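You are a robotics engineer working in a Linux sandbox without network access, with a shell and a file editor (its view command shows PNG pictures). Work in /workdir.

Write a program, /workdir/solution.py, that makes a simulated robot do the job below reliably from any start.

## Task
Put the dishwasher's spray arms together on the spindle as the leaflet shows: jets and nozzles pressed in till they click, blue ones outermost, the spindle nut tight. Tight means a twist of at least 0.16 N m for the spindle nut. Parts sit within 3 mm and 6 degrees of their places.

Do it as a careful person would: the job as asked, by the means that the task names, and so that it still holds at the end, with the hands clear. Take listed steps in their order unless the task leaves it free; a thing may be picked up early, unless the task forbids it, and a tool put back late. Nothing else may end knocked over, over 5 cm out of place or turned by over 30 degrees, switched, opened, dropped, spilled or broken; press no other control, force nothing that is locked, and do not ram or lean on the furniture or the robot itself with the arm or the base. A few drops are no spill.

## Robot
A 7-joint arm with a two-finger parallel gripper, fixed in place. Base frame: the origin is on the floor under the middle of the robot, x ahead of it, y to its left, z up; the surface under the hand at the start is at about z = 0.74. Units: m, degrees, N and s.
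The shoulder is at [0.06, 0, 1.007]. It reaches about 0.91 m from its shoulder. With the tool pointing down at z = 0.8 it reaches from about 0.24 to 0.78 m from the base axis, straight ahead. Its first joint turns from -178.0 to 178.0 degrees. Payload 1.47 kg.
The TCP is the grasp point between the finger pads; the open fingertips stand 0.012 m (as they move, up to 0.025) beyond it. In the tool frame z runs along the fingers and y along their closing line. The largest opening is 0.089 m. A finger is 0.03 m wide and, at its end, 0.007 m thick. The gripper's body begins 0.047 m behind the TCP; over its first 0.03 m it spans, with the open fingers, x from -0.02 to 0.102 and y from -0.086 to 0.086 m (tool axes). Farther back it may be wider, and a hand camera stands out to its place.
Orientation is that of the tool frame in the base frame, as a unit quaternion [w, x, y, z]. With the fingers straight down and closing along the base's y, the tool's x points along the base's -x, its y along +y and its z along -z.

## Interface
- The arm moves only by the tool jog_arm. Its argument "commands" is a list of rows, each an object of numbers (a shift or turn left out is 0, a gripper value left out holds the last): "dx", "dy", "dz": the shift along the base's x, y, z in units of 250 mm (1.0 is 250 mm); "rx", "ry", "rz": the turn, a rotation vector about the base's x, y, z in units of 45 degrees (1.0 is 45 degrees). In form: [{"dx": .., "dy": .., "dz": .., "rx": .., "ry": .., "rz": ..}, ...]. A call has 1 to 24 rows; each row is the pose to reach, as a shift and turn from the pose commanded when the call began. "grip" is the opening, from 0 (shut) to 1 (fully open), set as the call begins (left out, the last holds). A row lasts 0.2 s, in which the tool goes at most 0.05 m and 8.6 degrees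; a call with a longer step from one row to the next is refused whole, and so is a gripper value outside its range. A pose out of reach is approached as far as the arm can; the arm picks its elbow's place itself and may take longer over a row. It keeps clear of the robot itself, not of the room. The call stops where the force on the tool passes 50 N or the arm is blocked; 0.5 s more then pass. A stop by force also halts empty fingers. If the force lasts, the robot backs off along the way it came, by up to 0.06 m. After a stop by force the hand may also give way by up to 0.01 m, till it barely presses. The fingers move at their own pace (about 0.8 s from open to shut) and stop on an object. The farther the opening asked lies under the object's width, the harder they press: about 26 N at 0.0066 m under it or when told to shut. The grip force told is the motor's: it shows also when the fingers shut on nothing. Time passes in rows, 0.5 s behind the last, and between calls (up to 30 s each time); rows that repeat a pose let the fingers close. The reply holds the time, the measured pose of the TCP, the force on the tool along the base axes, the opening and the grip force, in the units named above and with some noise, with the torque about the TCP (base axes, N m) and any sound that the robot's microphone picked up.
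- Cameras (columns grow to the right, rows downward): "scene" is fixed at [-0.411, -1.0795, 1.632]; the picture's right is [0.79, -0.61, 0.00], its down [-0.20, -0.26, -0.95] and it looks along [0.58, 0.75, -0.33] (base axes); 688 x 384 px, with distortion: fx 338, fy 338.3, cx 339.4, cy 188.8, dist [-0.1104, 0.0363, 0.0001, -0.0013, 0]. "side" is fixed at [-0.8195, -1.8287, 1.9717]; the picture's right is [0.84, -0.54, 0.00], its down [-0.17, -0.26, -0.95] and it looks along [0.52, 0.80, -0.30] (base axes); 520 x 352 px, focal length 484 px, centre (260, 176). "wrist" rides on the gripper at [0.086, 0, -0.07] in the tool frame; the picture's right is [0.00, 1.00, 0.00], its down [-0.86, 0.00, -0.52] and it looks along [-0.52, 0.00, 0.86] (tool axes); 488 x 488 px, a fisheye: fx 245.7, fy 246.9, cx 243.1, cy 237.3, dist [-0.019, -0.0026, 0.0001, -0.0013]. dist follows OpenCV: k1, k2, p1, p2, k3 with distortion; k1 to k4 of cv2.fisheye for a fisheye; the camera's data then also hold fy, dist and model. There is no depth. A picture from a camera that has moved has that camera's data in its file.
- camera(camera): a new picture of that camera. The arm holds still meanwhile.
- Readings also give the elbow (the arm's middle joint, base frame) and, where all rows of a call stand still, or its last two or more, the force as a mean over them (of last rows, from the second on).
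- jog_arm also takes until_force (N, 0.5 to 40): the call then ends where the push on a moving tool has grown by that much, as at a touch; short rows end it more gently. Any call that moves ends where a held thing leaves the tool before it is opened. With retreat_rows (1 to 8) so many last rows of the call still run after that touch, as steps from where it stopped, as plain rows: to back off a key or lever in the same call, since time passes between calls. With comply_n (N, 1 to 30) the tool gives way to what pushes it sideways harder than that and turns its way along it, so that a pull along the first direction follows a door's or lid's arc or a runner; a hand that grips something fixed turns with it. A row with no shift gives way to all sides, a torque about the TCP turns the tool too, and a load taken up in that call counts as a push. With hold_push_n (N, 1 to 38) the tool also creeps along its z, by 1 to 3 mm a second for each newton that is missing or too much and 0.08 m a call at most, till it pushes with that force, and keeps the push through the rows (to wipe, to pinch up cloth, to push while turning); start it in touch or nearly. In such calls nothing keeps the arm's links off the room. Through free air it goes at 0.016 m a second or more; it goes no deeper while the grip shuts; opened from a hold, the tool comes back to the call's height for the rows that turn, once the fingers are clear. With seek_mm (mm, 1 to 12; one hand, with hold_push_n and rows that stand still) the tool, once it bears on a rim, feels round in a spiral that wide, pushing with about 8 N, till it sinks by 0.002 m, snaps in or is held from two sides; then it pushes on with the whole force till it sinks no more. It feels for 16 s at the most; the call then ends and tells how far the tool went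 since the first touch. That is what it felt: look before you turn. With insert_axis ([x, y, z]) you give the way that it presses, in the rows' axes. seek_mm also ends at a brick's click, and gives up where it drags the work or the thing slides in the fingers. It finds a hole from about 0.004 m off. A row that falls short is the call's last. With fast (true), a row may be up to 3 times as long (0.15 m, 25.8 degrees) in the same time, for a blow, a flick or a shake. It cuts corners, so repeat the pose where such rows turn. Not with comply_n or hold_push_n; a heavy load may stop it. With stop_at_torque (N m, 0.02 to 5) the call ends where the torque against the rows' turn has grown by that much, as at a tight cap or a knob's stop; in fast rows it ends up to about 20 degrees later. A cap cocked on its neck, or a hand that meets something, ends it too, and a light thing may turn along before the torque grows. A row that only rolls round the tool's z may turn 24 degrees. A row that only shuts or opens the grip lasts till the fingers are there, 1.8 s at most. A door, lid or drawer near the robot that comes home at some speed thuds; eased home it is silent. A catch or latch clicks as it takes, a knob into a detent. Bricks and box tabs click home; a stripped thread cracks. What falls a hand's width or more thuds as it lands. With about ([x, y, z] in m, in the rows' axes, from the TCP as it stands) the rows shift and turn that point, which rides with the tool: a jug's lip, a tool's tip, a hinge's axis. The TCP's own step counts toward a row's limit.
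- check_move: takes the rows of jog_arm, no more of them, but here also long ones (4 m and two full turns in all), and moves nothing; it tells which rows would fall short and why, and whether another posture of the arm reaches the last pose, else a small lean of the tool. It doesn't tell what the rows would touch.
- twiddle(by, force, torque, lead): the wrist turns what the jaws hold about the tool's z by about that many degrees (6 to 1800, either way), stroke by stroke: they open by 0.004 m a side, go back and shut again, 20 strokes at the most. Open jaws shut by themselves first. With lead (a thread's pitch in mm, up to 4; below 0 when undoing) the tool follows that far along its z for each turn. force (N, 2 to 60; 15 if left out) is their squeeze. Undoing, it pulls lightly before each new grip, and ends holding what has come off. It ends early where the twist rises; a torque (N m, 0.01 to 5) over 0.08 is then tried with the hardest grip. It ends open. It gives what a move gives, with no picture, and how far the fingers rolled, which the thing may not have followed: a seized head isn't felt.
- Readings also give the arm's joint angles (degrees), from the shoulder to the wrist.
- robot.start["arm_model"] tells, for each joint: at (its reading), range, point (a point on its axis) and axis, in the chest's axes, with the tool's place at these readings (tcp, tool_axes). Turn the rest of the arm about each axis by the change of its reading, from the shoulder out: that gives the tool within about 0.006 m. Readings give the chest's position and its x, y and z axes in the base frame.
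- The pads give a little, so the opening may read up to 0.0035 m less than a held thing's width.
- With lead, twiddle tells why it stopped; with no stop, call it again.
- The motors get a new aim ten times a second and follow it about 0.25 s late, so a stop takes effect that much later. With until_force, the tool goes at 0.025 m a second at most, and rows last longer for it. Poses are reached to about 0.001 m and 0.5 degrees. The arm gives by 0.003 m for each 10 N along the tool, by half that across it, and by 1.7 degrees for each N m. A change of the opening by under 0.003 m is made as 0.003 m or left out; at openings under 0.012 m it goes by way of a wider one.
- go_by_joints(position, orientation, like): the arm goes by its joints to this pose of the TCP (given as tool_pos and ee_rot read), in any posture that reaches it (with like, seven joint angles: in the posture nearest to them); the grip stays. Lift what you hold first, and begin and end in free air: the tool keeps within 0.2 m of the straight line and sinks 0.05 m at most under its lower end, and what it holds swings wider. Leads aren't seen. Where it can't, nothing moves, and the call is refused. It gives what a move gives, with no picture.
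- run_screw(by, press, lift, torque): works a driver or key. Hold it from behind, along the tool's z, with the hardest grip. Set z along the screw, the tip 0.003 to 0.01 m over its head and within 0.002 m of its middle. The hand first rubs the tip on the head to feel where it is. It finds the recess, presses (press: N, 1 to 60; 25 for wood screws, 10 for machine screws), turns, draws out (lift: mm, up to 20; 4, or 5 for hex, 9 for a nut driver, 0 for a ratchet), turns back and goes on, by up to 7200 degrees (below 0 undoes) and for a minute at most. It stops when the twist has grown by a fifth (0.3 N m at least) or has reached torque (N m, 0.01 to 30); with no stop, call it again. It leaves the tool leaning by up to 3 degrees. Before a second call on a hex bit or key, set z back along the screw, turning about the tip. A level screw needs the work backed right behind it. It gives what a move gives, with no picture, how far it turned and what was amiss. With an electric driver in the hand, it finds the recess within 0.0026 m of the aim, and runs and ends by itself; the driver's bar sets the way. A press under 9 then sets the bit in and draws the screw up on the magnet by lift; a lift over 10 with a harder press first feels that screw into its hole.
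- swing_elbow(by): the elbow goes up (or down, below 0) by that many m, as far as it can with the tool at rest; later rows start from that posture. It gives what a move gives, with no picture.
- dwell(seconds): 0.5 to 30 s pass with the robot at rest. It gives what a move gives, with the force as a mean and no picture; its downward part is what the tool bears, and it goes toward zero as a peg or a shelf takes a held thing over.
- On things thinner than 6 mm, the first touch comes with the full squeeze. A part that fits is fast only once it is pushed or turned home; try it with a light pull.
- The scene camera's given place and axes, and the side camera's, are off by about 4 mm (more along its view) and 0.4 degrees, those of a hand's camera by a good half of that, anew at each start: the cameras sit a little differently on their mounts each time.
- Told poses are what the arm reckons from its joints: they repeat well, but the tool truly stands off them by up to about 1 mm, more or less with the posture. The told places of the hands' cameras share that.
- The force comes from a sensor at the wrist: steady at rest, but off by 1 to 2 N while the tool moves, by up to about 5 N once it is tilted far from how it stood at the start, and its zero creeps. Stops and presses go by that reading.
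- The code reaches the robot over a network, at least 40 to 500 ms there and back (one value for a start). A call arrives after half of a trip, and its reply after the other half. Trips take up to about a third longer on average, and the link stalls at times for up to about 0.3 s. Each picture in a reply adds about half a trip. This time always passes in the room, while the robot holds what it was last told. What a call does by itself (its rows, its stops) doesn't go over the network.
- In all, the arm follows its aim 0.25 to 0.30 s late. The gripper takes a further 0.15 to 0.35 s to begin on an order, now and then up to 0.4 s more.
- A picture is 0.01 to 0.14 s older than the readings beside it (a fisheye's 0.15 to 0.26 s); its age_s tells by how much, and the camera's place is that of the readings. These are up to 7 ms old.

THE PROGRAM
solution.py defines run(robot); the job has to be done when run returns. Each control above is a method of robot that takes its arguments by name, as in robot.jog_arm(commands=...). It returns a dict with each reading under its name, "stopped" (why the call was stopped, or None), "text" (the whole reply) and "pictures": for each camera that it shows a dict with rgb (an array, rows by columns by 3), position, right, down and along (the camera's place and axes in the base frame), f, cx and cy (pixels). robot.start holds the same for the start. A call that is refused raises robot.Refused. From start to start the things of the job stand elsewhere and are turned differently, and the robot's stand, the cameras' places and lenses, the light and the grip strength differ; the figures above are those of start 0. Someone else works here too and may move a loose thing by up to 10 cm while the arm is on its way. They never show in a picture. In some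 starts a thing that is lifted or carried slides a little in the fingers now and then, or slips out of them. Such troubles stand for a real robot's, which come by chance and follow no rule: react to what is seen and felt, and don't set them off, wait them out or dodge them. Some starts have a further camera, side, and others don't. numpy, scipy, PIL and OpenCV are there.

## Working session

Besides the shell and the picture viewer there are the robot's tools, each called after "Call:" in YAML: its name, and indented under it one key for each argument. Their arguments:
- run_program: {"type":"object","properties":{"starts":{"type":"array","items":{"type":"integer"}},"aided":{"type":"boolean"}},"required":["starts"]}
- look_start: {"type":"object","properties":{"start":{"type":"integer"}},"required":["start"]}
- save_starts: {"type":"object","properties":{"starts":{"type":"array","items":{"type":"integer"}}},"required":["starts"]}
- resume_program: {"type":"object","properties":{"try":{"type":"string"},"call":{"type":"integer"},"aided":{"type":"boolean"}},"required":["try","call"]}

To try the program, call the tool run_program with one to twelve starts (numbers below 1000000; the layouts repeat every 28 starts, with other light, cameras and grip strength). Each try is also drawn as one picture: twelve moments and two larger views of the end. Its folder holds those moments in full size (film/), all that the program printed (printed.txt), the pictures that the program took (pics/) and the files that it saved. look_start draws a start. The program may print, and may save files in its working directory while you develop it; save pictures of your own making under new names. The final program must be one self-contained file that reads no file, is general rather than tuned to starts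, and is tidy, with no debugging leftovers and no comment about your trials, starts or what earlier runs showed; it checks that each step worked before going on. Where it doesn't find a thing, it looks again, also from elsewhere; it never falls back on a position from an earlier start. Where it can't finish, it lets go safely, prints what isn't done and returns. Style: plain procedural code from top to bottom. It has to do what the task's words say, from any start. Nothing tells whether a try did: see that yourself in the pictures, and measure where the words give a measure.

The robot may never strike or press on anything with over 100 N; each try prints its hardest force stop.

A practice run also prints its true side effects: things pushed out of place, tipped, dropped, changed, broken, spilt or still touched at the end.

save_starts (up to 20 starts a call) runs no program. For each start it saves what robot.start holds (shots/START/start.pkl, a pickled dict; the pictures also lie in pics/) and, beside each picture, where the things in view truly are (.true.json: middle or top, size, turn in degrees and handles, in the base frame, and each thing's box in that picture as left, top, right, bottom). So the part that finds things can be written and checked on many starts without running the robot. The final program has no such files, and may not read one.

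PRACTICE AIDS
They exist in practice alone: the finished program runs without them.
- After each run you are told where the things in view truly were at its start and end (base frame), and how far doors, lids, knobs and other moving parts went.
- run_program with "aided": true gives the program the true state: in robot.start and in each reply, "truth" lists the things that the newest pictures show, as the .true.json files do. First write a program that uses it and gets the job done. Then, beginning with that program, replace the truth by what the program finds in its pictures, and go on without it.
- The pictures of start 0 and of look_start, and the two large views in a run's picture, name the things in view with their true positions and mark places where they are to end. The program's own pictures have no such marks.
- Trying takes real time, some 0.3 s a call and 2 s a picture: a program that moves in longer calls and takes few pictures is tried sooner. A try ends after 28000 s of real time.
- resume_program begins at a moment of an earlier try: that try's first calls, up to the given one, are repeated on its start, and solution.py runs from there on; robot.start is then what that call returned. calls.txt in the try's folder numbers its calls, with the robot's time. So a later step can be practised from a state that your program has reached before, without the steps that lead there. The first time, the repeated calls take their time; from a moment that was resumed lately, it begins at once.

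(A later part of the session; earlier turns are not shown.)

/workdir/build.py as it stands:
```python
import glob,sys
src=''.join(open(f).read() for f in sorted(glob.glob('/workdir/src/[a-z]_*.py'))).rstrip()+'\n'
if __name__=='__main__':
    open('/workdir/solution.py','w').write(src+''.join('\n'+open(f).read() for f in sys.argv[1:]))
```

```bash
cd /workdir && cat src/f_see.py; cat dev.py
```

```text
# ---------------------------------------------------------------- pictures

CAMERA_AT = np.array([0.0857, 0, -0.0695])
CAMERA_AXES = np.array([Y, -rot(1, -31.13)[:, 0], rot(1, -31.13)[:, 2]])


def blot(mask, view, points):
    """Blanks what the hull of the points covers in a picture."""
    hull = cv2.convexHull(np.clip(project(view, points), -2000, 2000).astype(np.float32))
    cv2.fillConvexPoly(mask, np.round(hull * 8).astype(np.int32), 0, cv2.LINE_8, 3)


def make_view(picture, p, width):
    """A wrist picture with its corrected place, and masks of what the lens and the fingers leave free."""
    R = np.array([picture['right'], picture['down'], picture['along']]).T @ CAMERA_AXES
    view = {key: picture[key] for key in ('f', 'fy', 'cx', 'cy', 'dist')}
    view.update(rgb=picture['rgb'].astype(np.float32), p=p, R=R, eye=p + R @ WORLD['eye'], axes=WORLD['axes'] @ R.T)
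    rows, columns = np.indices(view['rgb'].shape[:2])
    view['open'] = ((np.hypot(columns - view['cx'], rows - view['cy']) < 250) & (rows < 380)).astype(np.float32)
    view['clear'] = view['open'].copy()
    half, tip = width / 2 / MM, tip_of(width) / MM
    for s in (1, -1):
        for low, high in (((-16, half - 1, tip - 42), (18, half + 8, tip - 1)), ((-10, half, tip - 45), (12, half + 13, tip - 14)),
                          ((-18, half - 2, -45), (20, half + 20, tip - 37)), ((-18, 5, -50), (20, half + 45, tip - 50))):
            blot(view['clear'], view, p + corners(low, high) * [MM, s * MM, MM] @ R.T)
    for solid in solids_of(WORLD['held']) if WORLD['held'] else ():
        blot(view['clear'], view, p + hull_of(solid, 0.002) @ R.T)
    return view


def finger_edges(width):
    half, tip, edges = width / 2 / MM, tip_of(width) / MM, []
    for s in (1, -1):
        edges += [stroke([-10, s * half, tip - 1.8], [12, s * half, tip - 1.8], 14),
                  stroke([-13.9, s * half, tip - 7], [-13.9, s * half, tip - 32], 14),
                  stroke([16.5, s * (half + 6.8), tip - 4], [16.5, s * (half + 6.8), tip - 16], 12),
                  stroke([16.5, s * (half + 3.2), tip - 2.9], [16.5, s * (half + 5.8), tip - 2.9], 6)]
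    return in_metres(edges)


def calibrate(views, width):
    """Finds how the camera sits on its mount, from where the open fingers show in its pictures."""
    WIRES['fingers'] = finger_edges(width)
    seen = [dict(v, eye=np.zeros(3), axes=CAMERA_AXES, clear=v['open']) for v in views]
    p, R, support = fit('fingers', -CAMERA_AT, EYE3, seen, shifts(2 * MM, X, Y, Z) + turns(0.15, X, Y, Z), (9, 7, 5, 3, 2, 1.5, 1.5))
    if support < 0.5:
        raise Trouble('the fingers do not show clearly in the wrist camera')
    WORLD['eye'], WORLD['axes'] = -p @ R, CAMERA_AXES @ R


def level_grid(low, high, step, z):
    x, y = np.meshgrid(np.arange(low[0], high[0], step), np.arange(low[1], high[1], step), indexing='ij')
    return np.stack([x, y, np.full_like(x, z)], -1)


def worth(view, points):
    """How much a picture tells about these points: more from near by and from straight above."""
    away = view['eye'] - points
    steep = away[..., 2] / norm(away)
    return np.clip(steep - 0.45, 0, 1) * steep * (0.3 / np.maximum(norm(away), 0.15)) ** 2


def search(kind, views, low, high, yaws, avoid=()):
    """The best match of a flat outline with the edges in all the pictures, among places from low to high."""
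    wire, step = WIRES[kind], 2 * MM
    rim = int(norm(wire[:, :2]).max() / step) + 2
    grid = level_grid(np.array(low) - rim * step, np.array(high) + rim * step, step, TABLE + np.median(wire[:, 2]))
    field, total = 0, 0.02
    for view in views:
        pixels = project(view, grid)
        flat = sample(view['rgb'], pixels)
        slope = cv2.Sobel(flat, -1, 0, 1) + 1j * cv2.Sobel(flat, -1, 1, 0)
        weight = worth(view, grid) * cv2.erode(sample(view['clear'], pixels), np.ones((5, 5)))
        field = field + weight * (slope ** 2).sum(2) / ((np.abs(slope) ** 2).sum(2) + 50 ** 2)
        total = total + weight
    field = (field / total * (clearance(grid[..., None, :], 0, avoid) > 0.004)).astype(np.complex64)
    best = (-1, None, None)
    for yaw in yaws:
        R = rot(2, yaw)
        stencil = np.zeros((2 * rim + 1, 2 * rim + 1), np.complex64)
        cells = np.round(wire[:, :3] @ R.T / step).astype(int) + rim
        np.add.at(stencil, (cells[:, 0], cells[:, 1]), -(wire[:, 3:] @ R.T @ [1, 1j, 0]) ** 2 / len(wire))
        score = sum(cv2.matchTemplate(part(field).copy(), part(stencil).copy(), cv2.TM_CCORR) for part in (np.real, np.imag))
        i, j = np.unravel_index(score.argmax(), score.shape)
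        if score[i, j] > best[0]:
            best = (float(score[i, j]), np.r_[grid[i + rim, j + rim, :2], TABLE], R)
    return best


def tints(view):
    """How red, blue, brass-coloured and dark each pixel is, beside the table's own colour."""
    if 'tints' not in view:
        logs = np.log(cv2.GaussianBlur(view['rgb'], (0, 0), 0.6) + 10)
        light = logs.mean(2)
        plain = (view['clear'] > 0) & (np.ptp(logs, axis=2) < 0.3)
        plain &= light >= np.percentile(light[plain], 30)
        r, g, b = np.moveaxis(logs - np.median(logs[plain], 0), -1, 0)
        span = int(0.05 * view['f'] / (view['eye'][2] - TABLE)) | 1
        lit = np.minimum(cv2.morphologyEx(light, cv2.MORPH_CLOSE, np.ones((span, span))), np.percentile(light[plain], 70))
        red, blue = np.clip((r - g - 0.2) / 0.3, 0, 1), np.clip((b - r - 0.33) / 0.3, 0, 1)
        brass = np.clip((g - b - 0.1) / 0.3, 0, 1) * (1 - red)
        dull = np.clip((lit - light - 0.12) / 0.2, 0, 1) * (1 - np.maximum(np.maximum(red, blue), brass))
        dull *= np.clip(np.maximum((b - r) / 0.1, (lit - light - 0.4) / 0.3), 0.3, 1)
        view['tints'] = dict(red=red, blue=blue, brass=brass, dull=dull)
    return view['tints']


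TINTS = {'red': ('ring',), 'blue': ('blue jet',), 'brass': ('nozzle',), 'dull': ('grey jet', 'spacer', 'nut')}
TINT_OF = {kind: tint for tint, kinds in TINTS.items() for kind in kinds}


def ways_to_rest(kind, on_rack):
    """The turns in which a part can rest on a level top, each with the offset from its middle to its origin."""
    (_, bottom), *_, (_, top) = PROFILES[kind]
    if kind in PLUGS:
        ways = [lying(yaw) for yaw in range(0, 360, 15)] + [rot(0, 180)]
    else:
        ways = [EYE3] + [lying(yaw) for yaw in range(0, 180, 15)]
    for R in ways:
        up = (top - bottom) / 2 if abs(R[2, 2]) > 0.5 else girth(kind) / 2 / MM
        yield R, (up * Z - R[:, 2] * (top + bottom) / 2) * MM
    if on_rack and kind in PLUGS:
        yield EYE3, np.zeros(3)


def girth(kind):
    return 2 * MM * (ARMS[kind]['side'] if kind in ARMS else max(r for r, _ in PROFILES[kind]))


def cover(mask, grid, view, points):
    """Marks what the hull of the points covers of a level grid, as the picture has it."""
    ray = points - view['eye']
    ray[:, 2] = np.minimum(ray[:, 2], -0.02)
    cells = (view['eye'] + ray * (grid[0, 0, 2] - view['eye'][2]) / ray[:, 2:] - grid[0, 0])[:, 1::-1] / (grid[1, 0, 0] - grid[0, 0, 0])
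    cv2.fillConvexPoly(mask, np.round(cv2.convexHull(cells.astype(np.float32)) * 8).astype(np.int32), 1, cv2.LINE_8, 3)


def silhouette(kind, p, R, view, grid):
    mask = np.zeros(grid.shape[:2], np.uint8)
    hoops = [p + circle(h * MM * Z, r * MM, 16)[:, :3] @ R.T for r, h in PROFILES[kind]]
    for pair in zip(hoops, hoops[1:]):
        cover(mask, grid, view, np.vstack(pair))
    return mask


def top_view(view, tint, grid):
    """A tint on a level grid, and where it counts: not on the hand, nor on a big thing that has this tint too."""
    hidden, pixels = np.zeros(grid.shape[:2], np.uint8), project(view, grid)
    big = [solid for name, solid in WORLD['fixed'].items() if name != 'table' and (name != 'rack' or tint == 'brass')]
    big += [solid for part in WORLD['parts'] if part['kind'] in ARMS or part.get('mounted') for solid in solids_of(part)]
    for solid in big:
        cover(hidden, grid, view, hull_of(solid, 0.001))
    return sample(tints(view)[tint], pixels), sample(view['clear'], pixels) * (1 - hidden)


def identify(tint, spot, views):
    """The part of this tint, and its pose, whose silhouette best fills a patch of the pictures."""
    on_rack = clearance(spot[None], 0, [WORLD['fixed']['rack']]) < 0
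    floor = np.r_[spot[:2], TABLE + on_rack * RACK_HOLES[0][2]]
    grid = level_grid(spot - 0.0405, spot + 0.0405, MM, floor[2] + 0.009)
    patches = [(view, *top_view(view, tint, grid)) for view in views if worth(view, spot) > 0]
    patches = [(worth(view, spot) * counts[28:53, 28:53].mean() ** 2 + 1e-6, view, ((2 * flat - 1) * counts).astype(np.float32))
               for view, flat, counts in patches]
    patches = sorted(patches, key=lambda patch: -patch[0])[:2]
    found = []
    for kind in TINTS[tint]:
        guesses = []
        for R, offset in ways_to_rest(kind, on_rack):
            score = 0
            for share, view, patch in patches:
                inside = silhouette(kind, floor + offset, R, view, grid[9:-9, 9:-9])
                stencil = 2 * inside.astype(np.float32) - cv2.dilate(inside, np.ones((7, 7)))
                score = score + share * cv2.matchTemplate(patch, stencil, cv2.TM_CCORR) / max(np.abs(stencil).sum(), 1)
            i, j = np.unravel_index(score.argmax(), score.shape)
            guesses.append((score[i, j] / sum(patch[0] for patch in patches), floor + offset + np.array([i - 9, j - 9, 0]) * MM, R))
        for match, p, R in sorted(guesses, key=lambda guess: -guess[0])[:4]:
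            if match > 0.25:
                p, R, support = fit(kind, p, R, [patch[1] for patch in patches], resting_freedoms(kind, R))
                found.append(dict(kind=kind, p=p, R=R, support=support, merit=float(match) + support))
    return max(found, key=lambda part: part['merit'], default=None)


def resting_freedoms(kind, R):
    freedoms = shifts(3 * MM, X, Y) + shifts(0.3 * MM, Z)
    if kind in ARMS:
        return freedoms + turns(2, Z)
    return freedoms if abs(R[2, 2]) > 0.7 else freedoms + turns(10, Z) + turns(2, unit(np.cross(Z, R[:, 2])))


def middle_of(part):
    profile = PROFILES.get(part['kind'], [(0, 0)])
    return part['p'] + part['R'][:, 2] * (profile[0][1] + profile[-1][1]) / 2 * MM


def small_parts(views, low, high):
    """The rings, sleeves, nuts, jets and nozzles that lie about between two corners, surest first."""
    grid, found, parts = level_grid(low, high, 2 * MM, TABLE + 0.009), [], []
    for tint in TINTS:
        mosaic, total = 0, 0.02
        for view in views:
            flat, counts = top_view(view, tint, grid)
            mosaic, total = mosaic + flat * counts * worth(view, grid), total + counts * worth(view, grid)
        mosaic = cv2.GaussianBlur(mosaic / total, (0, 0), 4.5 if tint in ('red', 'dull') else 2.5)
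        peaks = np.argwhere((mosaic == ndimage.maximum_filter(mosaic, 9)) & (mosaic > 0.18))
        found += [identify(tint, grid[i, j], views) for i, j in peaks]
    for part in sorted(filter(None, found), key=lambda part: -part['merit']):
        if all(norm(middle_of(part) - middle_of(other)) > 0.012 for other in parts):
            parts.append(part)
    return parts

import pickle, builtins, time
np.set_printoptions(precision=2,suppress=True,linewidth=200)
_log=open('log.txt','w'); _n=[0,0]
def note(*a):
    _log.write('    '+' '.join('%.2f'%x if isinstance(x,float) else str(x) for x in a)+'\n'); _log.flush()
def print(*a,**k):
    builtins.print(*a,**k); note('PRINT',*a)
_STD=('time_s','tool_pos','ee_rot','wrist_f','moment','width','grip_f','joint','elbow','chest','stopped','mean force')
_NAMES={'ring':'bearing ring','spacer':'spacer sleeve','nut':'spindle nut','grey jet':'grey wash jet','blue jet':'blue drive jet','nozzle':'brass rinse nozzle','wide arm':'wide wash arm','narrow arm':'narrow rinse arm'}
class Spy:
    def __init__(s,robot): s.r=robot; s.Refused=robot.Refused; s.start=robot.start; s.truth=robot.start.get('truth',[])
    def __getattr__(s,name):
        def f(**kw):
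            import sys
            fr=sys._getframe(1); who=[]; aim=fr.f_locals.get('aim')
            while fr and len(who)<3:
                if fr.f_code.co_name not in('command','<listcomp>','do_step'): who.append(fr.f_code.co_name)
                fr=fr.f_back
            try: r=getattr(s.r,name)(**kw)
            except s.Refused as e: note('REFUSED',name,e,kw.get('like'),joints()); raise
            _n[0]+=1
            if name=='camera':
                s.truth=r.get('truth',[]); W={k:v for k,v in WORLD.items() if k!='robot'}
                pickle.dump(dict(r,pose=WORLD['now'],world=W),open(f'p{_n[0]}.pkl','wb')); _log.write(f'{_n[0]} PIC {"<".join(who)} cpu {time.process_time():.0f}\n')
            else:
                extra=[l[:400] for l in r['text'].split('\n') if l and not l.startswith(_STD)]
                opt={k:v for k,v in kw.items() if k not in('commands','position','orientation','like','grip')}
                err='' if aim is None else np.round((r['tool_pos']-aim[0])/MM,1)
                _log.write(f"{_n[0]} {r['time_s']:.0f}s {'<'.join(who)} {opt or ''} {np.round(np.array(r['tool_pos'])/MM,1)} e{err} F{r['wrist_force']} w{r['width']*1e3:.1f} {(r['stopped'] or '').replace('the force on the tool changed by as much as was asked','touch')[:200]} {extra or ''}"+(f" q{np.round(r['joint angles'])}" if name=='go_by_joints' else '')+'\n')
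            _log.flush(); return r
        return f
def show(*names):
    for t in WORLD['robot'].truth:
        if any(n in t['name'] for n in names) and t['centre'][2]>0.77 and 'leaf' not in t['name']: note('T',t['name'],t['centre'],t['yaw'],t['tilt'],t['foot_top_z'])
def check_held():
    h=WORLD['held']; p,R=held_pose(); c=middle_of(dict(h,p=p,R=R))+(R[:,2]*ARMS[h['kind']]['top']/2*MM if h['kind'] in ARMS else 0)
    T=[t for t in WORLD['robot'].truth if t['name']==_NAMES[h['kind']]]
    if not T: return 'no truth'
    t=min(T,key=lambda t:norm(c-t['centre'])); return f"true-est (tool) {np.round((t['centre']-c)@pose()[1]/MM,1)} tilt true {t['tilt']} est {angle_between(R[:,2],Z):.1f}"
def overview():
    return '\n    '.join(f"{p['kind']} {np.round((middle_of(p)-WORLD['spindle'])/MM)} Rz {p['R'][2,2]:.2f} m {p.get('merit',0):.2f}" for p in loose_parts())
_run=run
def run(robot):
    import os
    note('cwd',os.getcwd()); _run(Spy(robot))
def resume(robot,run,n):
    WORLD.update(pickle.load(open(f'/workdir/runs/{run}/p{n}.pkl','rb'))['world']); WORLD.update(robot=Spy(robot),now=robot.start); WORLD['aim']=pose()
```

```bash
cd /workdir && cat exp.py; cat tmp/lib.py; cat tmp/lg.sh tmp/f.sh; ls tmp runs | head -150
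```

```text
def tip_at(arm,hole,share):
    view=look(); s=measure_held(view); seat=seat_in_arm(arm,hole); o=seat['outward']
    p,R=arm_pose(arm,[view],swing(Z,Z+(share*0.097+1e-5)*o)); at,turn=held_pose(); tip=at-0.010*turn[:,2]
    ray,miss=tip-view['eye'],tip-p-R@hole; sg=np.sign(hole[0])
    return dict(n=_n[0],s=s,tip=miss@R*[sg,sg,1]/MM,deck=(miss-ray*(miss@R[:,2])/(ray@R[:,2]))@R*[sg,sg,1]/MM,head=heading(R[:,0]),tilt=-R[2,0]*sg*57.3,F=WORLD['now']['wrist_force'],at=tip)
def trials(hole,count,rng,out):
    arm=mounted_part('narrow arm'); kind='nozzle'
    fetch(kind, seat_in_arm(arm, hole)); view=carry(seat_in_arm(arm, hole))
    for i in range(count):
        measure_arm(arm,[view]); seat=seat_in_arm(arm,hole); o=seat['outward']; t=np.cross(Z,o)
        depth=rng.choice([4,8]); way=rng.choice(['plain','wiggle']); share=0.5
        axis=unit(Z+share*0.097*o); spot=seat['p']-4*o*MM+0.010*axis
        rec=dict(hole=hole[0],depth=depth,way=way,head=heading(arm['R'][:,0]))
        p,R=aimed(spot-seat['sag']*Z-0.008*Z,axis); q=best_posture(p,R,solids(),joints(),1/10)[0]
        if q is None or hand_gap(p,R,hand_balls(0.015),[WORLD['fixed']['table']])<0.002 or arm_gap(q,solids())<0.01:
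            note('LOW'); line(pose()[0]+0.02*Z); lay_down(); return False
        line(*aimed(spot+0.005*Z,axis))
        line(WORLD['aim'][0]-(0.005+depth*MM)*Z,step=0.003,until_force=5)
        C=rec['C']=tip_at(arm,hole,depth/11)
        d=-C['deck'][0]+0.3
        xs=list(np.linspace(0,d,6)[1:])
        if way=='wiggle': xs+=[d+0.8,d+1.6,d+1.6,d+0.8,d,d-0.8,d-1.6,d-1.6,d-0.8,d]
        xs+=[d,d]; aim=WORLD['aim']
        command('jog_arm',(aim[0]+d*MM*o,aim[1]),commands=[row(x*MM*o) for x in xs])
        rec['D']=tip_at(arm,hole,depth/11*0.7)
        line(WORLD['aim'][0]-(0.022-depth*MM)*Z,step=0.002,until_force=6); snap=heard('snap')
        E=rec['E']=tip_at(arm,hole,1)
        note('TRIAL',hole[0],depth,way,*[f"{k} {rec[k]['tip']} t{rec[k]['tilt']:.1f} h{rec[k]['head']-rec['head']:.1f}" for k in 'CDE'],snap)
        out.append(rec); pickle.dump(out,open('trials.pkl','wb'))
        if snap: break
        if i>=count-4 and E['tip'][2]-C['tip'][2]<-3 and E['s']>0.5:
            line(WORLD['aim'][0] - 0.04 * Z, step=0.002, until_force=17); snap=heard('snap'); note('PUSH',snap,tip_at(arm,hole,1)); break
        line(pose()[0] + (seat['p'][2]+0.024-held_pose()[0][2]) * Z,step=0.006)
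        view=look(); measure_held(view)
    else:
        line(pose()[0]+0.02*Z); lay_down(); return True
    line(*aimed(seat['p']),step=0.005); let_go(); line(WORLD['aim'][0]+0.03*Z)
    if snap: arm['filled'].append(hole)
    else: push_home(kind,arm,hole)
    return True
def steps(): return [('ring',None,None),('wide arm',None,None),('spacer',None,None),('narrow arm',None,None)]
def clear_the_way(): pass
def standing_proud(*a): return 0
_run0=_run
def _run(robot):
    import os
    _run0(robot); rng=np.random.default_rng(int(os.getcwd().split('start')[1])); out=[]
    for hole in holes_of('narrow arm')[2:]:
        for count in (14,7):
            try:
                look_at_arms(); square_arms()
                if trials(hole,count,rng,out): break
            except Trouble as t:
                print(t); recover(0); break
import sys,pickle,glob,time; sys.path.insert(0,'/workdir')
import build
exec(build.src)
np.set_printoptions(precision=2,suppress=True,linewidth=200)
def note(*a): print('   ',*['%.2f'%x if isinstance(x,float) else x for x in a])
def pic(run,n):
    run=sorted(glob.glob(f'/workdir/runs/{run}*'),key=len)[0]
    d=pickle.load(open(f'{run}/p{n}.pkl','rb')); WORLD.clear(); WORLD.update(d['world']); WORLD['truth']=d.get('truth')
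    return make_view(d['pictures']['wrist'],pose()[0],WORLD['now']['width'])
_NAMES={'ring':'bearing ring','spacer':'spacer sleeve','nut':'spindle nut','grey jet':'grey wash jet','blue jet':'blue drive jet','nozzle':'brass rinse nozzle','wide arm':'wide wash arm','narrow arm':'narrow rinse arm'}
def check_held():
    h=WORLD['held']; p,R=held_pose(); c=middle_of(dict(h,p=p,R=R))+(R[:,2]*ARMS[h['kind']]['top']/2*MM if h['kind'] in ARMS else 0)
    T=[t for t in WORLD['truth'] or [] if t['name']==_NAMES[h['kind']]]
    if not T: return 'no truth'
    t=min(T,key=lambda t:norm(c-t['centre'])); return f"true-est (tool) {np.round((t['centre']-c)@pose()[1]/MM,1)} tilt true {t['tilt']} est {angle_between(R[:,2],Z):.1f}"
#!/bin/bash
# usage: lg.sh RUN from to [width]
awk -v a=$2 -v b=$3 '/^[0-9]+ /{n=$1+0} n>=a&&n<=b' /workdir/runs/$1/log.txt | sed 's/stopped in row \([0-9]*\): touch.*/touch \1/; s/until_force/uf/' | cut -c1-${4:-170}
sed 's/stopped in row \([0-9]*\): touch.*\(heard.*\)/touch \1 \2/; s/stopped in row \([0-9]*\): touch.*/touch \1/; s/line<press_in<run//; s/until_force/uf/' | cut -c1-${1:-150}
runs:
002_start1
004_start0
005_start0
006_start0
007_start0
008_start0
009_start0
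010_start0
011_start0
012_start0
013_start1
013_start11
013_start3
013_start4
014_start0
014_start13
014_start15
014_start18
014_start22
014_start25
014_start7
014_start9
015_start9
016_start9
017_start9
018_start9
019_start1
019_start4
019_start9
020_start9
021_start0
021_start2
021_start5
021_start6
021_start7
021_start9
022_start0
023_start0
023_start1
023_start10
023_start11
023_start2
023_start3
023_start4
023_start5
023_start6
023_start7
023_start8
023_start9
024_start0
024_start10
024_start11
024_start12
024_start14
024_start16
024_start2
024_start4
024_start5
024_start6
024_start7
024_start9
025_start13
025_start15
025_start17
025_start18
025_start19
025_start20
025_start21
025_start22
025_start23
025_start24
025_start25
025_start26
026_start0
026_start13
026_start21
026_start9

tmp:
S013_start1.pkl
S013_start11.pkl
S013_start3.pkl
S013_start4.pkl
S014_start0.pkl
S014_start13.pkl
S014_start15.pkl
S014_start18.pkl
S014_start22.pkl
S014_start25.pkl
S014_start7.pkl
S014_start9.pkl
W013_start1.pkl
W013_start11.pkl
W013_start3.pkl
W013_start4.pkl
W014_start0.pkl
W014_start13.pkl
W014_start15.pkl
W014_start18.pkl
W014_start22.pkl
W014_start25.pkl
W014_start7.pkl
W014_start9.pkl
a.png
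all.txt
b.png
f.sh
fits_024_start0.pkl
fits_024_start9.pkl
held_true.pkl
ins.py
lg.sh
lib.py
m.py
m2.py
mont0.png
mont12.png
mont24.png
old_held.py
src_024
t1.py
t10.py
t11.py
t12.py
t13.py
t14.py
t15.py
t16.py
t17.py
t18.py
t19.py
t2.py
t20.py
t21.py
t22.py
t23.py
t24.py
t3.py
t30.py
t31.py
t32.py
t33.py
t34.py
t35.py
t36.py
t37.py
t38.py
t4.py
t40.py
```

View /workdir/start0/pics/000_wrist.png

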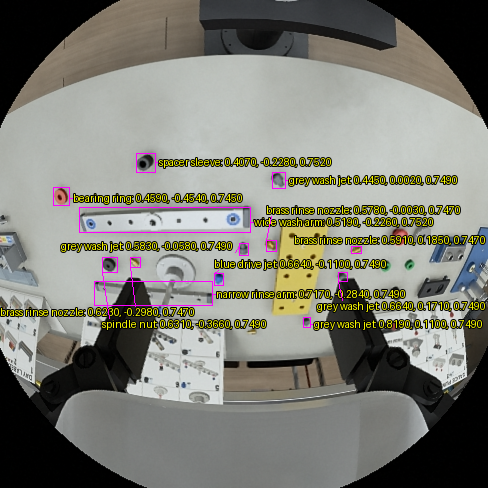

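```bash
cd /workdir && ls runs/023_start0 runs/023_start0/film | head -40; for r in runs/023_start* runs/024_start*; do echo "== $r: $(grep -c PIC $r/log.txt) pics, $(grep -E '^[0-9]+ [0-9]+s' $r/log.txt | tail -1 | cut -c1-12)"; grep PRINT $r/log.txt | cut -c1-140 | sort | uniq -c; done
```

```text
runs/023_start0:
calls.txt
film
film.png
log.txt
p10.pkl
p100.pkl
p106.pkl
p113.pkl
p116.pkl
p12.pkl
p122.pkl
p133.pkl
p136.pkl
p138.pkl
p14.pkl
p141.pkl
p144.pkl
p154.pkl
p16.pkl
p166.pkl
p169.pkl
p176.pkl
p18.pkl
p186.pkl
p189.pkl
p191.pkl
p196.pkl
p199.pkl
p20.pkl
p203.pkl
p211.pkl
p214.pkl
p22.pkl
p222.pkl
p233.pkl
p236.pkl
p242.pkl
p249.pkl
p25.pkl
== runs/023_start0: 147 pics, 698 1338s by
      3     PRINT nozzle: the nozzle does not find its hole
== runs/023_start1: 163 pics, 671 1072s li
      5     PRINT grey jet: no grey jet could be taken
== runs/023_start10: 92 pics, 482 1147s by
      1     PRINT nozzle: the nozzle is not in its hole
== runs/023_start11: 102 pics, 507 986s by_
      1     PRINT nozzle: the nozzle does not find its hole
== runs/023_start2: 131 pics, 620 1205s by
      4     PRINT nozzle: the nozzle is not in its hole
== runs/023_start3: 143 pics, 566 946s lin
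      4     PRINT grey jet: no grey jet could be taken
      1     PRINT grey jet: the hand met something on its way down to the grey jet
== runs/023_start4: 141 pics, 675 1298s by
      1     PRINT nozzle: stopped in row 3: the held thing left the tool; the commanded pose is now the measured one
      1     PRINT nozzle: the nozzle does not find its hole
      2     PRINT nozzle: the nozzle is not in its hole
== runs/023_start5: 103 pics, 537 1009s by
      1     PRINT nozzle: the nozzle is not in its hole
== runs/023_start6: 117 pics, 552 947s lin
      4     PRINT nozzle: the hand met something on its way down to the nozzle
      1     PRINT nozzle: the nozzle does not click
== runs/023_start7: 136 pics, 629 1268s by
      1     PRINT nozzle: the nozzle does not find its hole
      2     PRINT nozzle: the nozzle is not in its hole
      1     PRINT wide arm: the nozzle is no longer where it was
== runs/023_start8: 69 pics, 339 676s by_
      1     PRINT blue jet: stopped in row 15: the force on the tool passed its limit at 52 N (the readings are from after the stop); the commanded 
      3     PRINT blue jet: the arm fell short of its aim
      1     PRINT blue jet: the blue jet is no longer where it was
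      1     PRINT blue jet: the held thing left the tool; the commanded pose is now the measured one
== runs/023_start9: 145 pics, 684 1323s by
      2     PRINT nozzle: the nozzle does not find its hole
      2     PRINT nozzle: the nozzle is not in its hole
== runs/024_start0: 178 pics, 550 856s lin
      1     PRINT stopped in row 22: the arm was blocked (hand on something outside); the commanded pose is now the measured one
      1     PRINT wide arm: the narrow arm is no longer where it was
== runs/024_start10: 30 pics, 136 308s lin
      4     PRINT wide arm: something has been put in the way
      1     PRINT wide arm: the wide arm sticks on the spindle
== runs/024_start11: 161 pics, 484 661s lin
== runs/024_start12: 167 pics, 534 824s lin
== runs/024_start14: 157 pics, 486 724s lin
      1     PRINT stopped in row 8: the arm was blocked (forearm on something outside); the commanded pose is now the measured one
      1     PRINT wide arm: the grey jet is no longer where it was
== runs/024_start16: 123 pics, 417 626s lin
      1     PRINT the narrow arm could not be taken
== runs/024_start2: 169 pics, 577 893s lin
      1     PRINT spacer: the spacer is no longer where it was
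      1     PRINT stopped in row 10: the arm was blocked (forearm on something outside); the commanded pose is now the measured one
== runs/024_start4: 176 pics, 529 792s lin
      1     PRINT narrow arm: the narrow arm is no longer where it was
      1     PRINT spacer: the held thing left the tool; the commanded pose is now the measured one
      1     PRINT stopped in row 10: the arm was blocked (hand on something outside); the commanded pose is now the measured one
== runs/024_start5: 204 pics, 627 928s lin
      1     PRINT spacer: the held thing left the tool; the commanded pose is now the measured one
      1     PRINT wide arm: stopped in row 5: the held thing left the tool; the commanded pose is now the measured one
== runs/024_start6: 210 pics, 627 1017s li
      1     PRINT narrow arm: the narrow arm is no longer where it was
      1     PRINT wide arm: stopped in row 3: the held thing left the tool; the commanded pose is now the measured one
== runs/024_start7: 173 pics, 535 867s lin
== runs/024_start9: 143 pics, 436 639s lin
```

```bash
cd /workdir && grep -h "hold_push" runs/02[3456]*/log.txt | sed 's/^[0-9]* [0-9]*s //' | cut -d'}' -f1 | sort | uniq -c; grep -h TRIAL runs/025_start13/log.txt | head -20 | cut -c1-220; tmp/lg.sh 025_start13 150 175 200
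```

```text
    250 push_down<trials<_run {'hold_push_n': 5, 'insert_axis': [0, 0, -1]
      2 screw_on<run<run {'hold_push_n': 5, 'seek_mm': 3, 'insert_axis': [0, 0, -1]
     51 thread_on<run<_run {'hold_push_n': 6, 'seek_mm': 4, 'insert_axis': [0, 0, -1]
     16 thread_on<run<run {'hold_push_n': 6, 'seek_mm': 4, 'insert_axis': [0, 0, -1]
    180 trials<_run<run {'hold_push_n': 8, 'seek_mm': 3, 'insert_axis': [0, 0, -1]
    TRIAL 0.12 0 0 6 [1.74 1.58] 7.84 - - - False
    TRIAL 0.12 0 0 6 [1.95 1.46] 7.62 - - - False
    TRIAL 0.12 0 0 3 [-0.47  9.34] 11.26 - - - False
    TRIAL 0.12 -4 1.00 6 [-6.46 -0.35] 11.22 10.43 8.53 0.85 False
    TRIAL 0.12 4 1.00 6 [3.69 1.03] 10.12 9.45 8.67 4.34 False
    TRIAL 0.12 -4 1.00 6 [-6.76 -0.85] 12.08 11.19 10.88 5.99 False
    TRIAL 0.12 -4 0.30 6 [-6.16 -0.99] 7.95 7.20 7.04 2.84 False
    TRIAL 0.12 0 0 6 [-0.85  2.16] 11.29 - - - False
    TRIAL 0.12 4 0.30 6 [ 3.72 -0.51] 10.40 9.30 8.76 2.23 False
    TRIAL -0.12 4 0.30 6 [ 4.1  -0.19] 10.13 10.14 9.62 8.19 False
    TRIAL -0.12 4 1.00 3 [1.86 0.37] 12.33 11.94 11.08 7.97 False
    TRIAL -0.12 0 0 6 [-0.76  5.69] 10.00 - - - False
    TRIAL -0.12 4 0.30 3 [ 3.65 -0.66] 10.81 10.04 9.00 5.95 False
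    TRIAL -0.12 -4 1.00 3 [-6.35 -0.49] 12.01 11.00 10.71 7.41 False
    TRIAL -0.12 0 0 6 [-1.05  2.86] 11.06 - - - False
    TRIAL -0.12 -4 1.00 3 [-6.89 -0.2 ] 12.84 11.92 10.67 8.25 False
    TRIAL -0.12 0 0 3 [-2.07 -1.23] 11.63 - - - False
    TRIAL -0.12 0 0 6 [-1.26 -0.4 ] 11.72 - - - False
    TRIAL -0.12 0 0 3 [-1.46 -0.24] 11.68 - - - False
    TRIAL -0.12 4 0.30 3 [ 1.73 -0.42] 13.54 13.08 12.15 10.10 False
150 250s line<take<fetch  [483.2 247.8 801.2] e[ 0.2 -0.9  0.2] F[0.1, 0.0, 0.3] w28.8  
151 253s line<take<fetch {'uf': 5} [483.  248.5 765.6] e[-0.  -0.2 -0.4] F[-0.3, 0.2, 0.1] w28.8  
152 PIC look<take<fetch cpu 47
    beside 0.82 [ 0.23 -0.3   0.81] 0.73
153 255s grip<take<fetch  [483.  248.5 765.7] e[-0.  -0.2 -0.3] F[-0.1, 0.0, 0.3] w14.9  
154 256s line<take<fetch  [483.  248.5 796.8] e[-0.  -0.2  0.8] F[0.1, 0.1, 0.1] w14.9  
155 257s line<travel<carry  [482.8 248.7 860.2] e[-0.2  0.2  0.2] F[-0.4, 0.3, 0.2] w14.9  
156 260s by_joints<travel<carry  [ 709.4   19.9 1000.4] e[0.4 0.  0.4] F[-2.3, 1.0, -0.2] w14.9   q[ 38.  49. -21.  77. -72.  89. 122.]
157 262s line<travel<carry  [708.9  19.5 887.6] e[-0.1 -0.4 -0.5] F[-2.1, 1.6, 0.0] w14.9  
158 PIC look<carry<trials cpu 47
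    held nozzle [0.84 0.81 0.37 0.31 0.37 0.32 0.23 0.21 0.34 0.2  0.18 0.19] [-0.06 -0.06 -0.06] [-0.    0.22  0.27] at [-16.35  -0.06  17.42] [100.     0.48   0.03]
    true-est (tool) [-1.8  0.6  0.5] tilt true 0 est 0.1
    arm narrow arm 0.75 [ 0.69 -0.26  0.14] 59.96 [-0.25  0.  ]
159 263s line<trials<_run  [709.8  19.  879.4] e[ 0.8 -0.2  0.5] F[-2.1, 1.3, -0.5] w14.9  
160 264s line<trials<_run {'uf': 8} [709.7  19.5 875. ] e[0.7 0.3 0.1] F[-2.5, 1.4, 0.0] w14.9  
161 269s line<trials<_run {'uf': 8} [709.6  19.3 868.9] e[0.6 0.1 1. ] F[-1.9, 1.0, 0.3] w14.9  
162 272s line<trials<_run {'uf': 8} [710.1  18.4 859.5] e[ 1.1 -0.8 15.6] F[-2.1, 1.4, 3.2] w14.9 touch 10
163 PIC look<trials<_run cpu 48
    held nozzle [0.67 0.68 0.43 0.4  0.4  0.39 0.25 0.29 0.39 0.28 0.21 0.24] [ 0.04 -0.11  0.03] [ 0.01 -0.9   0.32] at [-16.31  -0.17  17.45] [99.98  1.04  1.6 ]
    true-est (tool) [-1.9 -0.1  0.4] tilt true 1 est 0.5
    arm narrow arm 0.86 [-0.53 -1.09  1.51] 58.67 [-5.9  -0.59]
    tip [ 0.77  0.49 -2.1 ]
    TRIAL 0.12 0 0 6 [1.74 1.58] 7.84 - - - False
164 273s line<trials<_run  [708.7  19.  885.5] e[-1.4  0.6 -1.2] F[-2.7, 1.5, -0.2] w14.9  
165 274s line<trials<_run  [710.6  17.9 885.8] e[ 0.5 -0.5 -0.9] F[-2.5, 1.6, -0.6] w14.9  
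166 PIC look<trials<_run cpu 48
    held nozzle [0.81 0.83 0.44 0.37 0.33 0.31 0.25 0.25 0.32 0.23 0.2  0.21] [-0.06  0.13 -0.06] [ 0.01 -0.71 -0.35] at [-16.36  -0.04  17.39] [99.96  0.43  2.83]
    true-est (tool) [-1.1  0.3 -0.1] tilt true 1 est 1.1
    arm narrow arm 0.74 [ 0.1  -0.25  0.06] 59.22 [-0.16  0.1 ]
167 276s line<trials<_run  [711.   18.4 878.4] e[ 1.2 -0.3 -0.2] F[-2.6, 1.6, -0.2] w14.9  
168 277s line<trials<_run {'uf': 8} [710.9  18.7 874. ] e[ 1.1 -0.  -0.6] F[-2.0, 1.2, 0.1] w14.9  
169 282s line<trials<_run {'uf': 8} [710.5  18.4 867.3] e[ 0.7 -0.3 -0.3] F[-2.2, 1.4, 0.1] w14.9  
170 284s line<trials<_run {'uf': 8} [711.2  17.8 858.9] e[ 1.4 -0.9 15.4] F[-2.1, 1.3, 3.1] w14.9 touch 10
171 PIC look<trials<_run cpu 48
    held nozzle [0.71 0.72 0.42 0.42 0.45 0.42 0.44 0.24 0.41 0.31 0.18 0.21] [-0.   -0.22 -0.04] [-0.01 -1.75  0.68] at [-16.37  -0.26  17.35] [99.81  1.62  5.89]
    true-est (tool) [-1.8  0.2  0.3] tilt true 2 est 1.2
    arm narrow arm 0.84 [-0.86 -1.02  1.52] 57.97 [-5.91 -0.34]
    tip [ 0.88  0.22 -2.21]
    TRIAL 0.12 0 0 6 [1.95 1.46] 7.62 - - - False
172 286s line<trials<_run  [710.2  18.7 884.2] e[-1.   0.9 -2.1] F[-2.2, 1.2, 0.0] w14.9  
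173 287s line<trials<_run  [711.4  17.9 886.8] e[0.2 0.1 0.5] F[-2.1, 1.3, -0.5] w14.9  
174 PIC look<trials<_run cpu 49
    held nozzle [0.8  0.79 0.44 0.36 0.39 0.37 0.27 0.22 0.32 0.21 0.2  0.22] [-0.11  0.18 -0.14] [ 0.04 -1.31 -0.38] at [-16.48  -0.08  17.21] [99.66  0.95  8.17]
    true-est (tool) [-1.5  0.2  0.5] tilt true 3 est 2.5
    arm narrow arm 0.74 [-0.14 -0.78  0.25] 58.92 [-0.08  0.06]
175 288s line<trials<_run  [710.3  18.6 878.8] e[0.5 0.1 0.7] F[-2.3, 1.6, -0.4] w14.9  
```

```bash
cd /workdir && tmp/lg.sh 023_start5 60 130 190 | grep -v "^    T "
```

```text
60 106s line<take<move_aside  [628.1 -15.6 800.6] e[-0.3 -0.2 -0.4] F[0.3, 0.1, 0.1] w32.5  
61 109s line<take<move_aside {'uf': 5} [628.3 -15.4 765.9] e[-0.1 -0.  -0.1] F[0.2, -0.1, 0.5] w32.5  
62 PIC look<take<move_aside cpu 26
    beside 0.73 [-0.4  -0.45  1.32] 0.59
63 110s grip<take<move_aside  [628.3 -15.4 766.1] e[-0.1 -0.   0.1] F[0.1, -0.1, 0.2] w17.8  
64 112s line<take<move_aside  [627.7 -15.3 796.1] e[-0.7  0.1  0.1] F[0.4, 0.2, -0.1] w17.8  
65 114s by_joints<travel<lay_down  [497.6  51.1 860.1] e[-0.4  0.4  0.1] F[0.1, 0.3, 0.0] w17.8   q[  9.   3.  -2. 132.   0.  45. 127.]
66 115s line<travel<lay_down  [497.5  50.8 799.6] e[-0.5  0.1 -0.4] F[0.2, 0.1, 0.0] w17.8  
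67 PIC look<lay_down<move_aside cpu 27
    held grey jet [0.76 0.2  0.14 0.08 0.05 0.07 0.07] [-0.21 -0.02 -0.13] [ 0.   -0.33 -0.15] at [-6.28 -0.02 15.72] [99.99 -0.26  1.4 ]
    true-est (tool) [-1.5  0.5  0.8] tilt true 90 est 90.7
68 119s line<lay_down<move_aside {'uf': 5} [498.3  51.1 766.1] e[0.3 0.4 3.1] F[0.2, 0.1, 0.7] w17.8 touch 11
69 120s grip<let_go<lay_down  [498.3  51.1 766.1] e[0. 0. 0.] F[0.2, 0.2, 0.3] w29.0  
70 121s line<lay_down<move_aside  [498.1  51.  805.9] e[-0.2 -0.1 -0.2] F[0.1, -0.2, 0.0] w29.0  
    TAKE nozzle [600.1   96.06 747.44] axis [-0.61 -0.79 -0.01] tool [-0. -0. -1.] total 0.60 False
71 124s line<travel<take  [498.1  50.4 860. ] e[-0.  -0.6 -0. ] F[0.1, 0.0, -0.3] w29.0  
72 126s by_joints<travel<take  [591.4  84.3 825.9] e[ 0.6  0.2 -0.1] F[0.2, 0.0, 0.0] w29.0   q[ 21.  24. -13. 111.   7.  46. 132.]
73 PIC look<take<move_aside cpu 29
74 127s line<take<move_aside  [589.6  83.3 801.1] e[-0.1 -0.1  0.1] F[0.0, 0.1, 0.1] w29.0  
75 130s line<take<move_aside {'uf': 5} [589.4  83.7 765.5] e[-0.3  0.3 -0.5] F[0.2, -0.1, 0.3] w29.0  
76 PIC look<take<move_aside cpu 30
    beside 0.71 [-0.21 -0.17  0.44] 0.36
77 131s grip<take<move_aside  [589.4  83.6 765.6] e[-0.3  0.2 -0.4] F[0.0, -0.1, 0.4] w14.7  
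78 132s line<take<move_aside  [589.1  83.5 796.3] e[-0.6  0.1  0.3] F[0.3, 0.0, -0.1] w14.7  
79 134s line<travel<lay_down  [589.4  83.8 860.8] e[0.3 0.3 0.8] F[0.2, 0.0, 0.2] w14.7  
80 136s by_joints<travel<lay_down  [432.3  81.4 800.7] e[-0.2  0.   0.5] F[0.3, 0.1, 0.0] w14.7   q[ 25.   2. -13. 147.   1.  32. 132.]
81 PIC look<lay_down<move_aside cpu 30
    held nozzle [0.72 0.2  0.25 0.23 0.18 0.16 0.21] [-0.05 -0.07 -0.06] [-0.   -0.2  -0.13] at [-16.39  -0.07  17.65] [99.99 -0.23 -1.08]
    true-est (tool) [-0.7  0.2  0.1] tilt true 90 est 89.4
82 139s line<lay_down<move_aside {'uf': 5} [433.2  81.2 765.4] e[ 0.7 -0.2  2.2] F[-0.1, 0.1, 0.6] w14.7 touch 11
83 140s grip<let_go<lay_down  [433.3  81.2 765.4] e[0.1 0.  0. ] F[0.0, 0.2, 0.3] w26.2  
84 142s line<lay_down<move_aside  [433.2  80.6 805.5] e[-0.1 -0.6  0.1] F[0.1, -0.2, 0.0] w26.2  
    TAKE nut [ 662.19 -297.2   748.82] axis [0. 0. 1.] tool [ 0.  0. -1.] total 0.04 False
85 144s grip<take<move_aside  [433.2  80.8 805.5] e[-0.1 -0.4  0.1] F[0.0, -0.1, 0.0] w46.5  
86 148s by_joints<travel<take  [ 598.8 -268.3 1000.3] e[0.4 0.3 0.3] F[0.3, 0.4, -0.1] w46.5   q[-23.  26.  -4.  77.   2.  77. -28.]
87 150s line<travel<take  [ 662.3 -296.9  825.1] e[ 0.1  0.3 -0.2] F[0.0, 0.1, -0.2] w46.5  
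88 PIC look<take<move_aside cpu 32
89 152s line<take<move_aside  [ 661.7 -297.2  799.8] e[-0.6 -0.1 -0.5] F[0.3, 0.3, 0.1] w46.5  
90 154s line<take<move_aside {'uf': 5} [ 662.5 -296.3  765.5] e[0.2 0.8 0.2] F[-0.1, 0.1, 0.1] w46.5  
91 PIC look<take<move_aside cpu 32
    beside 0.64 [ 0.29 -0.05  0.49] 0.00
92 157s grip<take<move_aside  [ 662.4 -296.5  765.8] e[0.1 0.6 0.5] F[0.1, 0.2, 0.2] w31.8  
93 158s line<take<move_aside  [ 662.1 -297.   795.8] e[-0.2  0.1  0.5] F[0.2, 0.1, -0.3] w31.8  
94 161s line<travel<lay_down  [ 662.3 -297.2  860.2] e[ 0.2 -0.2  0.2] F[0.0, 0.2, -0.4] w31.8  
95 162s by_joints<travel<lay_down  [ 499.1 -306.1  799.8] e[-0.7 -0.3 -0.5] F[0.3, -0.2, 0.0] w31.8   q[-27.  26.  -8. 113.   5.  42. -38.]
96 PIC look<lay_down<move_aside cpu 34
    held nut [0.51 0.14 0.27 0.12 0.07 0.06 0.09] [ 0.13 -0.09  0.14] [0.21 0.28 0.  ] at [ 0.36 -0.09 25.4 ] [  -0.5     0.37 -100.  ]
    true-est (tool) [-0.4 -1.1  0.4] tilt true 1 est 0.3
97 166s line<lay_down<move_aside {'uf': 5} [ 500.3 -306.3  766.1] e[ 0.5 -0.5  2.8] F[0.0, 0.1, 0.5] w31.8 touch 11
98 167s grip<let_go<lay_down  [ 500.3 -306.3  766.1] e[0. 0. 0.] F[-0.1, 0.1, 0.1] w43.7  
99 168s line<lay_down<move_aside  [ 500.3 -306.3  806.1] e[0. 0. 0.] F[0.1, -0.2, 0.0] w43.7  
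    TAKE wide arm [ 487.68 -146.24  740.76] axis [0. 0. 1.] tool [-0.39  0.2  -0.9 ] total 3.20 False
100 175s grip<take<fetch  [ 500.2 -306.3  805.9] e[-0.1  0.  -0.2] F[0.2, 0.0, 0.0] w49.7  
101 176s line<travel<take  [ 500.2 -306.7  859.8] e[ 0.  -0.4 -0.2] F[0.2, 0.1, 0.2] w49.7  
102 179s by_joints<travel<take  [ 455.8 -255.6  818.3] e[-0.   0.1  0.3] F[0.1, -0.4, -0.8] w49.7   q[  3.  36. -43. 101.  23.  76.  52.]
103 182s by_joints<travel<take  [ 501.8 -151.7  831.8] e[-0.1  0.2 -0.1] F[0.3, -0.2, -0.5] w49.7   q[ 30.  55. -70.  96.  44.  93. 142.]
104 PIC look<take<fetch cpu 39
    arm again 0.91
105 183s line<take<fetch  [ 499.3 -151.9  806.7] e[-0.5  0.1 -0.2] F[0.4, -0.1, -0.5] w49.7  
106 185s line<take<fetch {'uf': 5} [ 499.4 -151.9  771.7] e[-0.4  0.1 -0.2] F[0.0, -0.3, -0.5] w49.7  
107 PIC look<take<fetch cpu 39
    beside 0.86 [ 0.32 -0.18  0.14] 0.00
108 188s grip<take<fetch  [ 499.4 -151.8  772.5] e[-0.4  0.2  0.6] F[-0.2, -0.4, 0.7] w36.7  
109 189s line<take<fetch  [ 499.9 -151.6  801.8] e[ 0.1  0.4 -0.1] F[-0.1, -0.6, -3.3] w36.4  
110 191s line<travel<carry  [ 499.6 -151.7 1000.3] e[-0.3 -0.1  0.3] F[0.1, -0.4, -3.2] w36.4  
111 192s by_joints<travel<carry  [ 538.4 -165.3  948.3] e[ 0.2 -0.2 -0.4] F[0.1, 0.1, -2.6] w36.4   q[ 18.  34. -42.  82.   5.  93. 121.]
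112 194s by_joints<travel<carry  [650.5 -91.3 939.4] e[ 0.2  0.1 -0.6] F[0.0, 0.8, -1.7] w36.4   q[  8.  26.  -9.  91. -23.  65.  99.]
113 195s line<travel<carry  [649.7 -91.5 912.9] e[-0.6 -0.1 -0.6] F[-0.2, 0.7, -1.6] w36.4  
114 PIC look<carry<thread_on cpu 40
    held wide arm [0.79 0.74 0.69 0.25 0.29 0.27 0.26] [-0.54 -0.24 -0.2 ] [ 0.89 -0.41 -0.18] at [-0.9  -0.24 34.43] [ 43.03   1.27 -90.26]
    true-est (tool) [-1.8 -0.1  0.6] tilt true 2 est 1.1
115 196s line<thread_on<run  [650.4 -91.7 905. ] e[-0.   0.1 -0.5] F[0.1, 0.8, -1.5] w36.4  
116 201s line<thread_on<run {'uf': 7} [650.1 -92.1 818.4] e[-0.3 -0.3  4.9] F[-0.7, 1.0, -1.1] w36.4 touch 20
    seated [-0.43 -0.29  1.91]
117 202s grip<let_go<thread_on  [650.1 -92.2 818.5] e[ 0.  -0.1  0.1] F[-0.2, 0.8, 1.0] w48.6  
118 204s line<thread_on<run  [650.6 -92.1 848.1] e[ 0.5  0.1 -0.4] F[-0.3, 0.8, 1.0] w48.6  
    STEP ('grey jet', 'wide arm', array([0.05, 0.  , 0.02]))
    TAKE grey jet [498.96  56.66 749.  ] axis [-0.5  -0.87 -0.02] tool [ 0.04  0.08 -1.  ] total 2.85 False
119 206s grip<take<fetch  [650.4 -92.  848.5] e[0.3 0.2 0. ] F[0.1, 0.9, 0.9] w31.8  
120 207s line<travel<take  [650.6 -92.4 940. ] e[ 0.2 -0.4 -0. ] F[-0.1, 0.8, 0.9] w31.8  
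121 209s by_joints<travel<take  [490.5  42.9 827.2] e[-0.3  0.3 -0. ] F[0.4, 0.0, 0.4] w31.8   q[ 16.   4. -11. 138.   8.  35. 118.]
122 PIC look<take<fetch cpu 41
123 211s line<take<fetch  [490.6  42.3 802.7] e[ 0.5 -0.3  0.5] F[0.2, -0.1, 0.1] w31.8  
124 214s line<take<fetch {'uf': 5} [490.   42.7 767.6] e[-0.1  0.1  0.4] F[-0.1, 0.0, 0.1] w31.5  
125 PIC look<take<fetch cpu 41
    beside 0.73 [-0.32 -0.31  0.69] 0.56
126 215s grip<take<fetch  [490.   42.7 767.6] e[-0.1  0.1  0.4] F[-0.1, 0.0, 0.1] w17.8  
127 216s line<take<fetch  [489.7  42.6 797.4] e[-0.4  0.   0.2] F[0.1, -0.1, 0.2] w17.8  
128 218s line<travel<carry  [464.8  40.2 860.4] e[ 0.  -0.2  0.4] F[0.3, -0.2, 0.2] w17.8  
129 219s line<travel<carry  [465.2  40.5 900.5] e[0.4 0.3 0.5] F[0.1, -0.1, 0.1] w17.8  
130 222s by_joints<travel<carry  [562.5  94.4 841.9] e[-0.2  0.4 -0.2] F[-0.8, -0.5, 1.7] w17.8   q[-41.  17.  41. 134.  86.  34. 134.]
```

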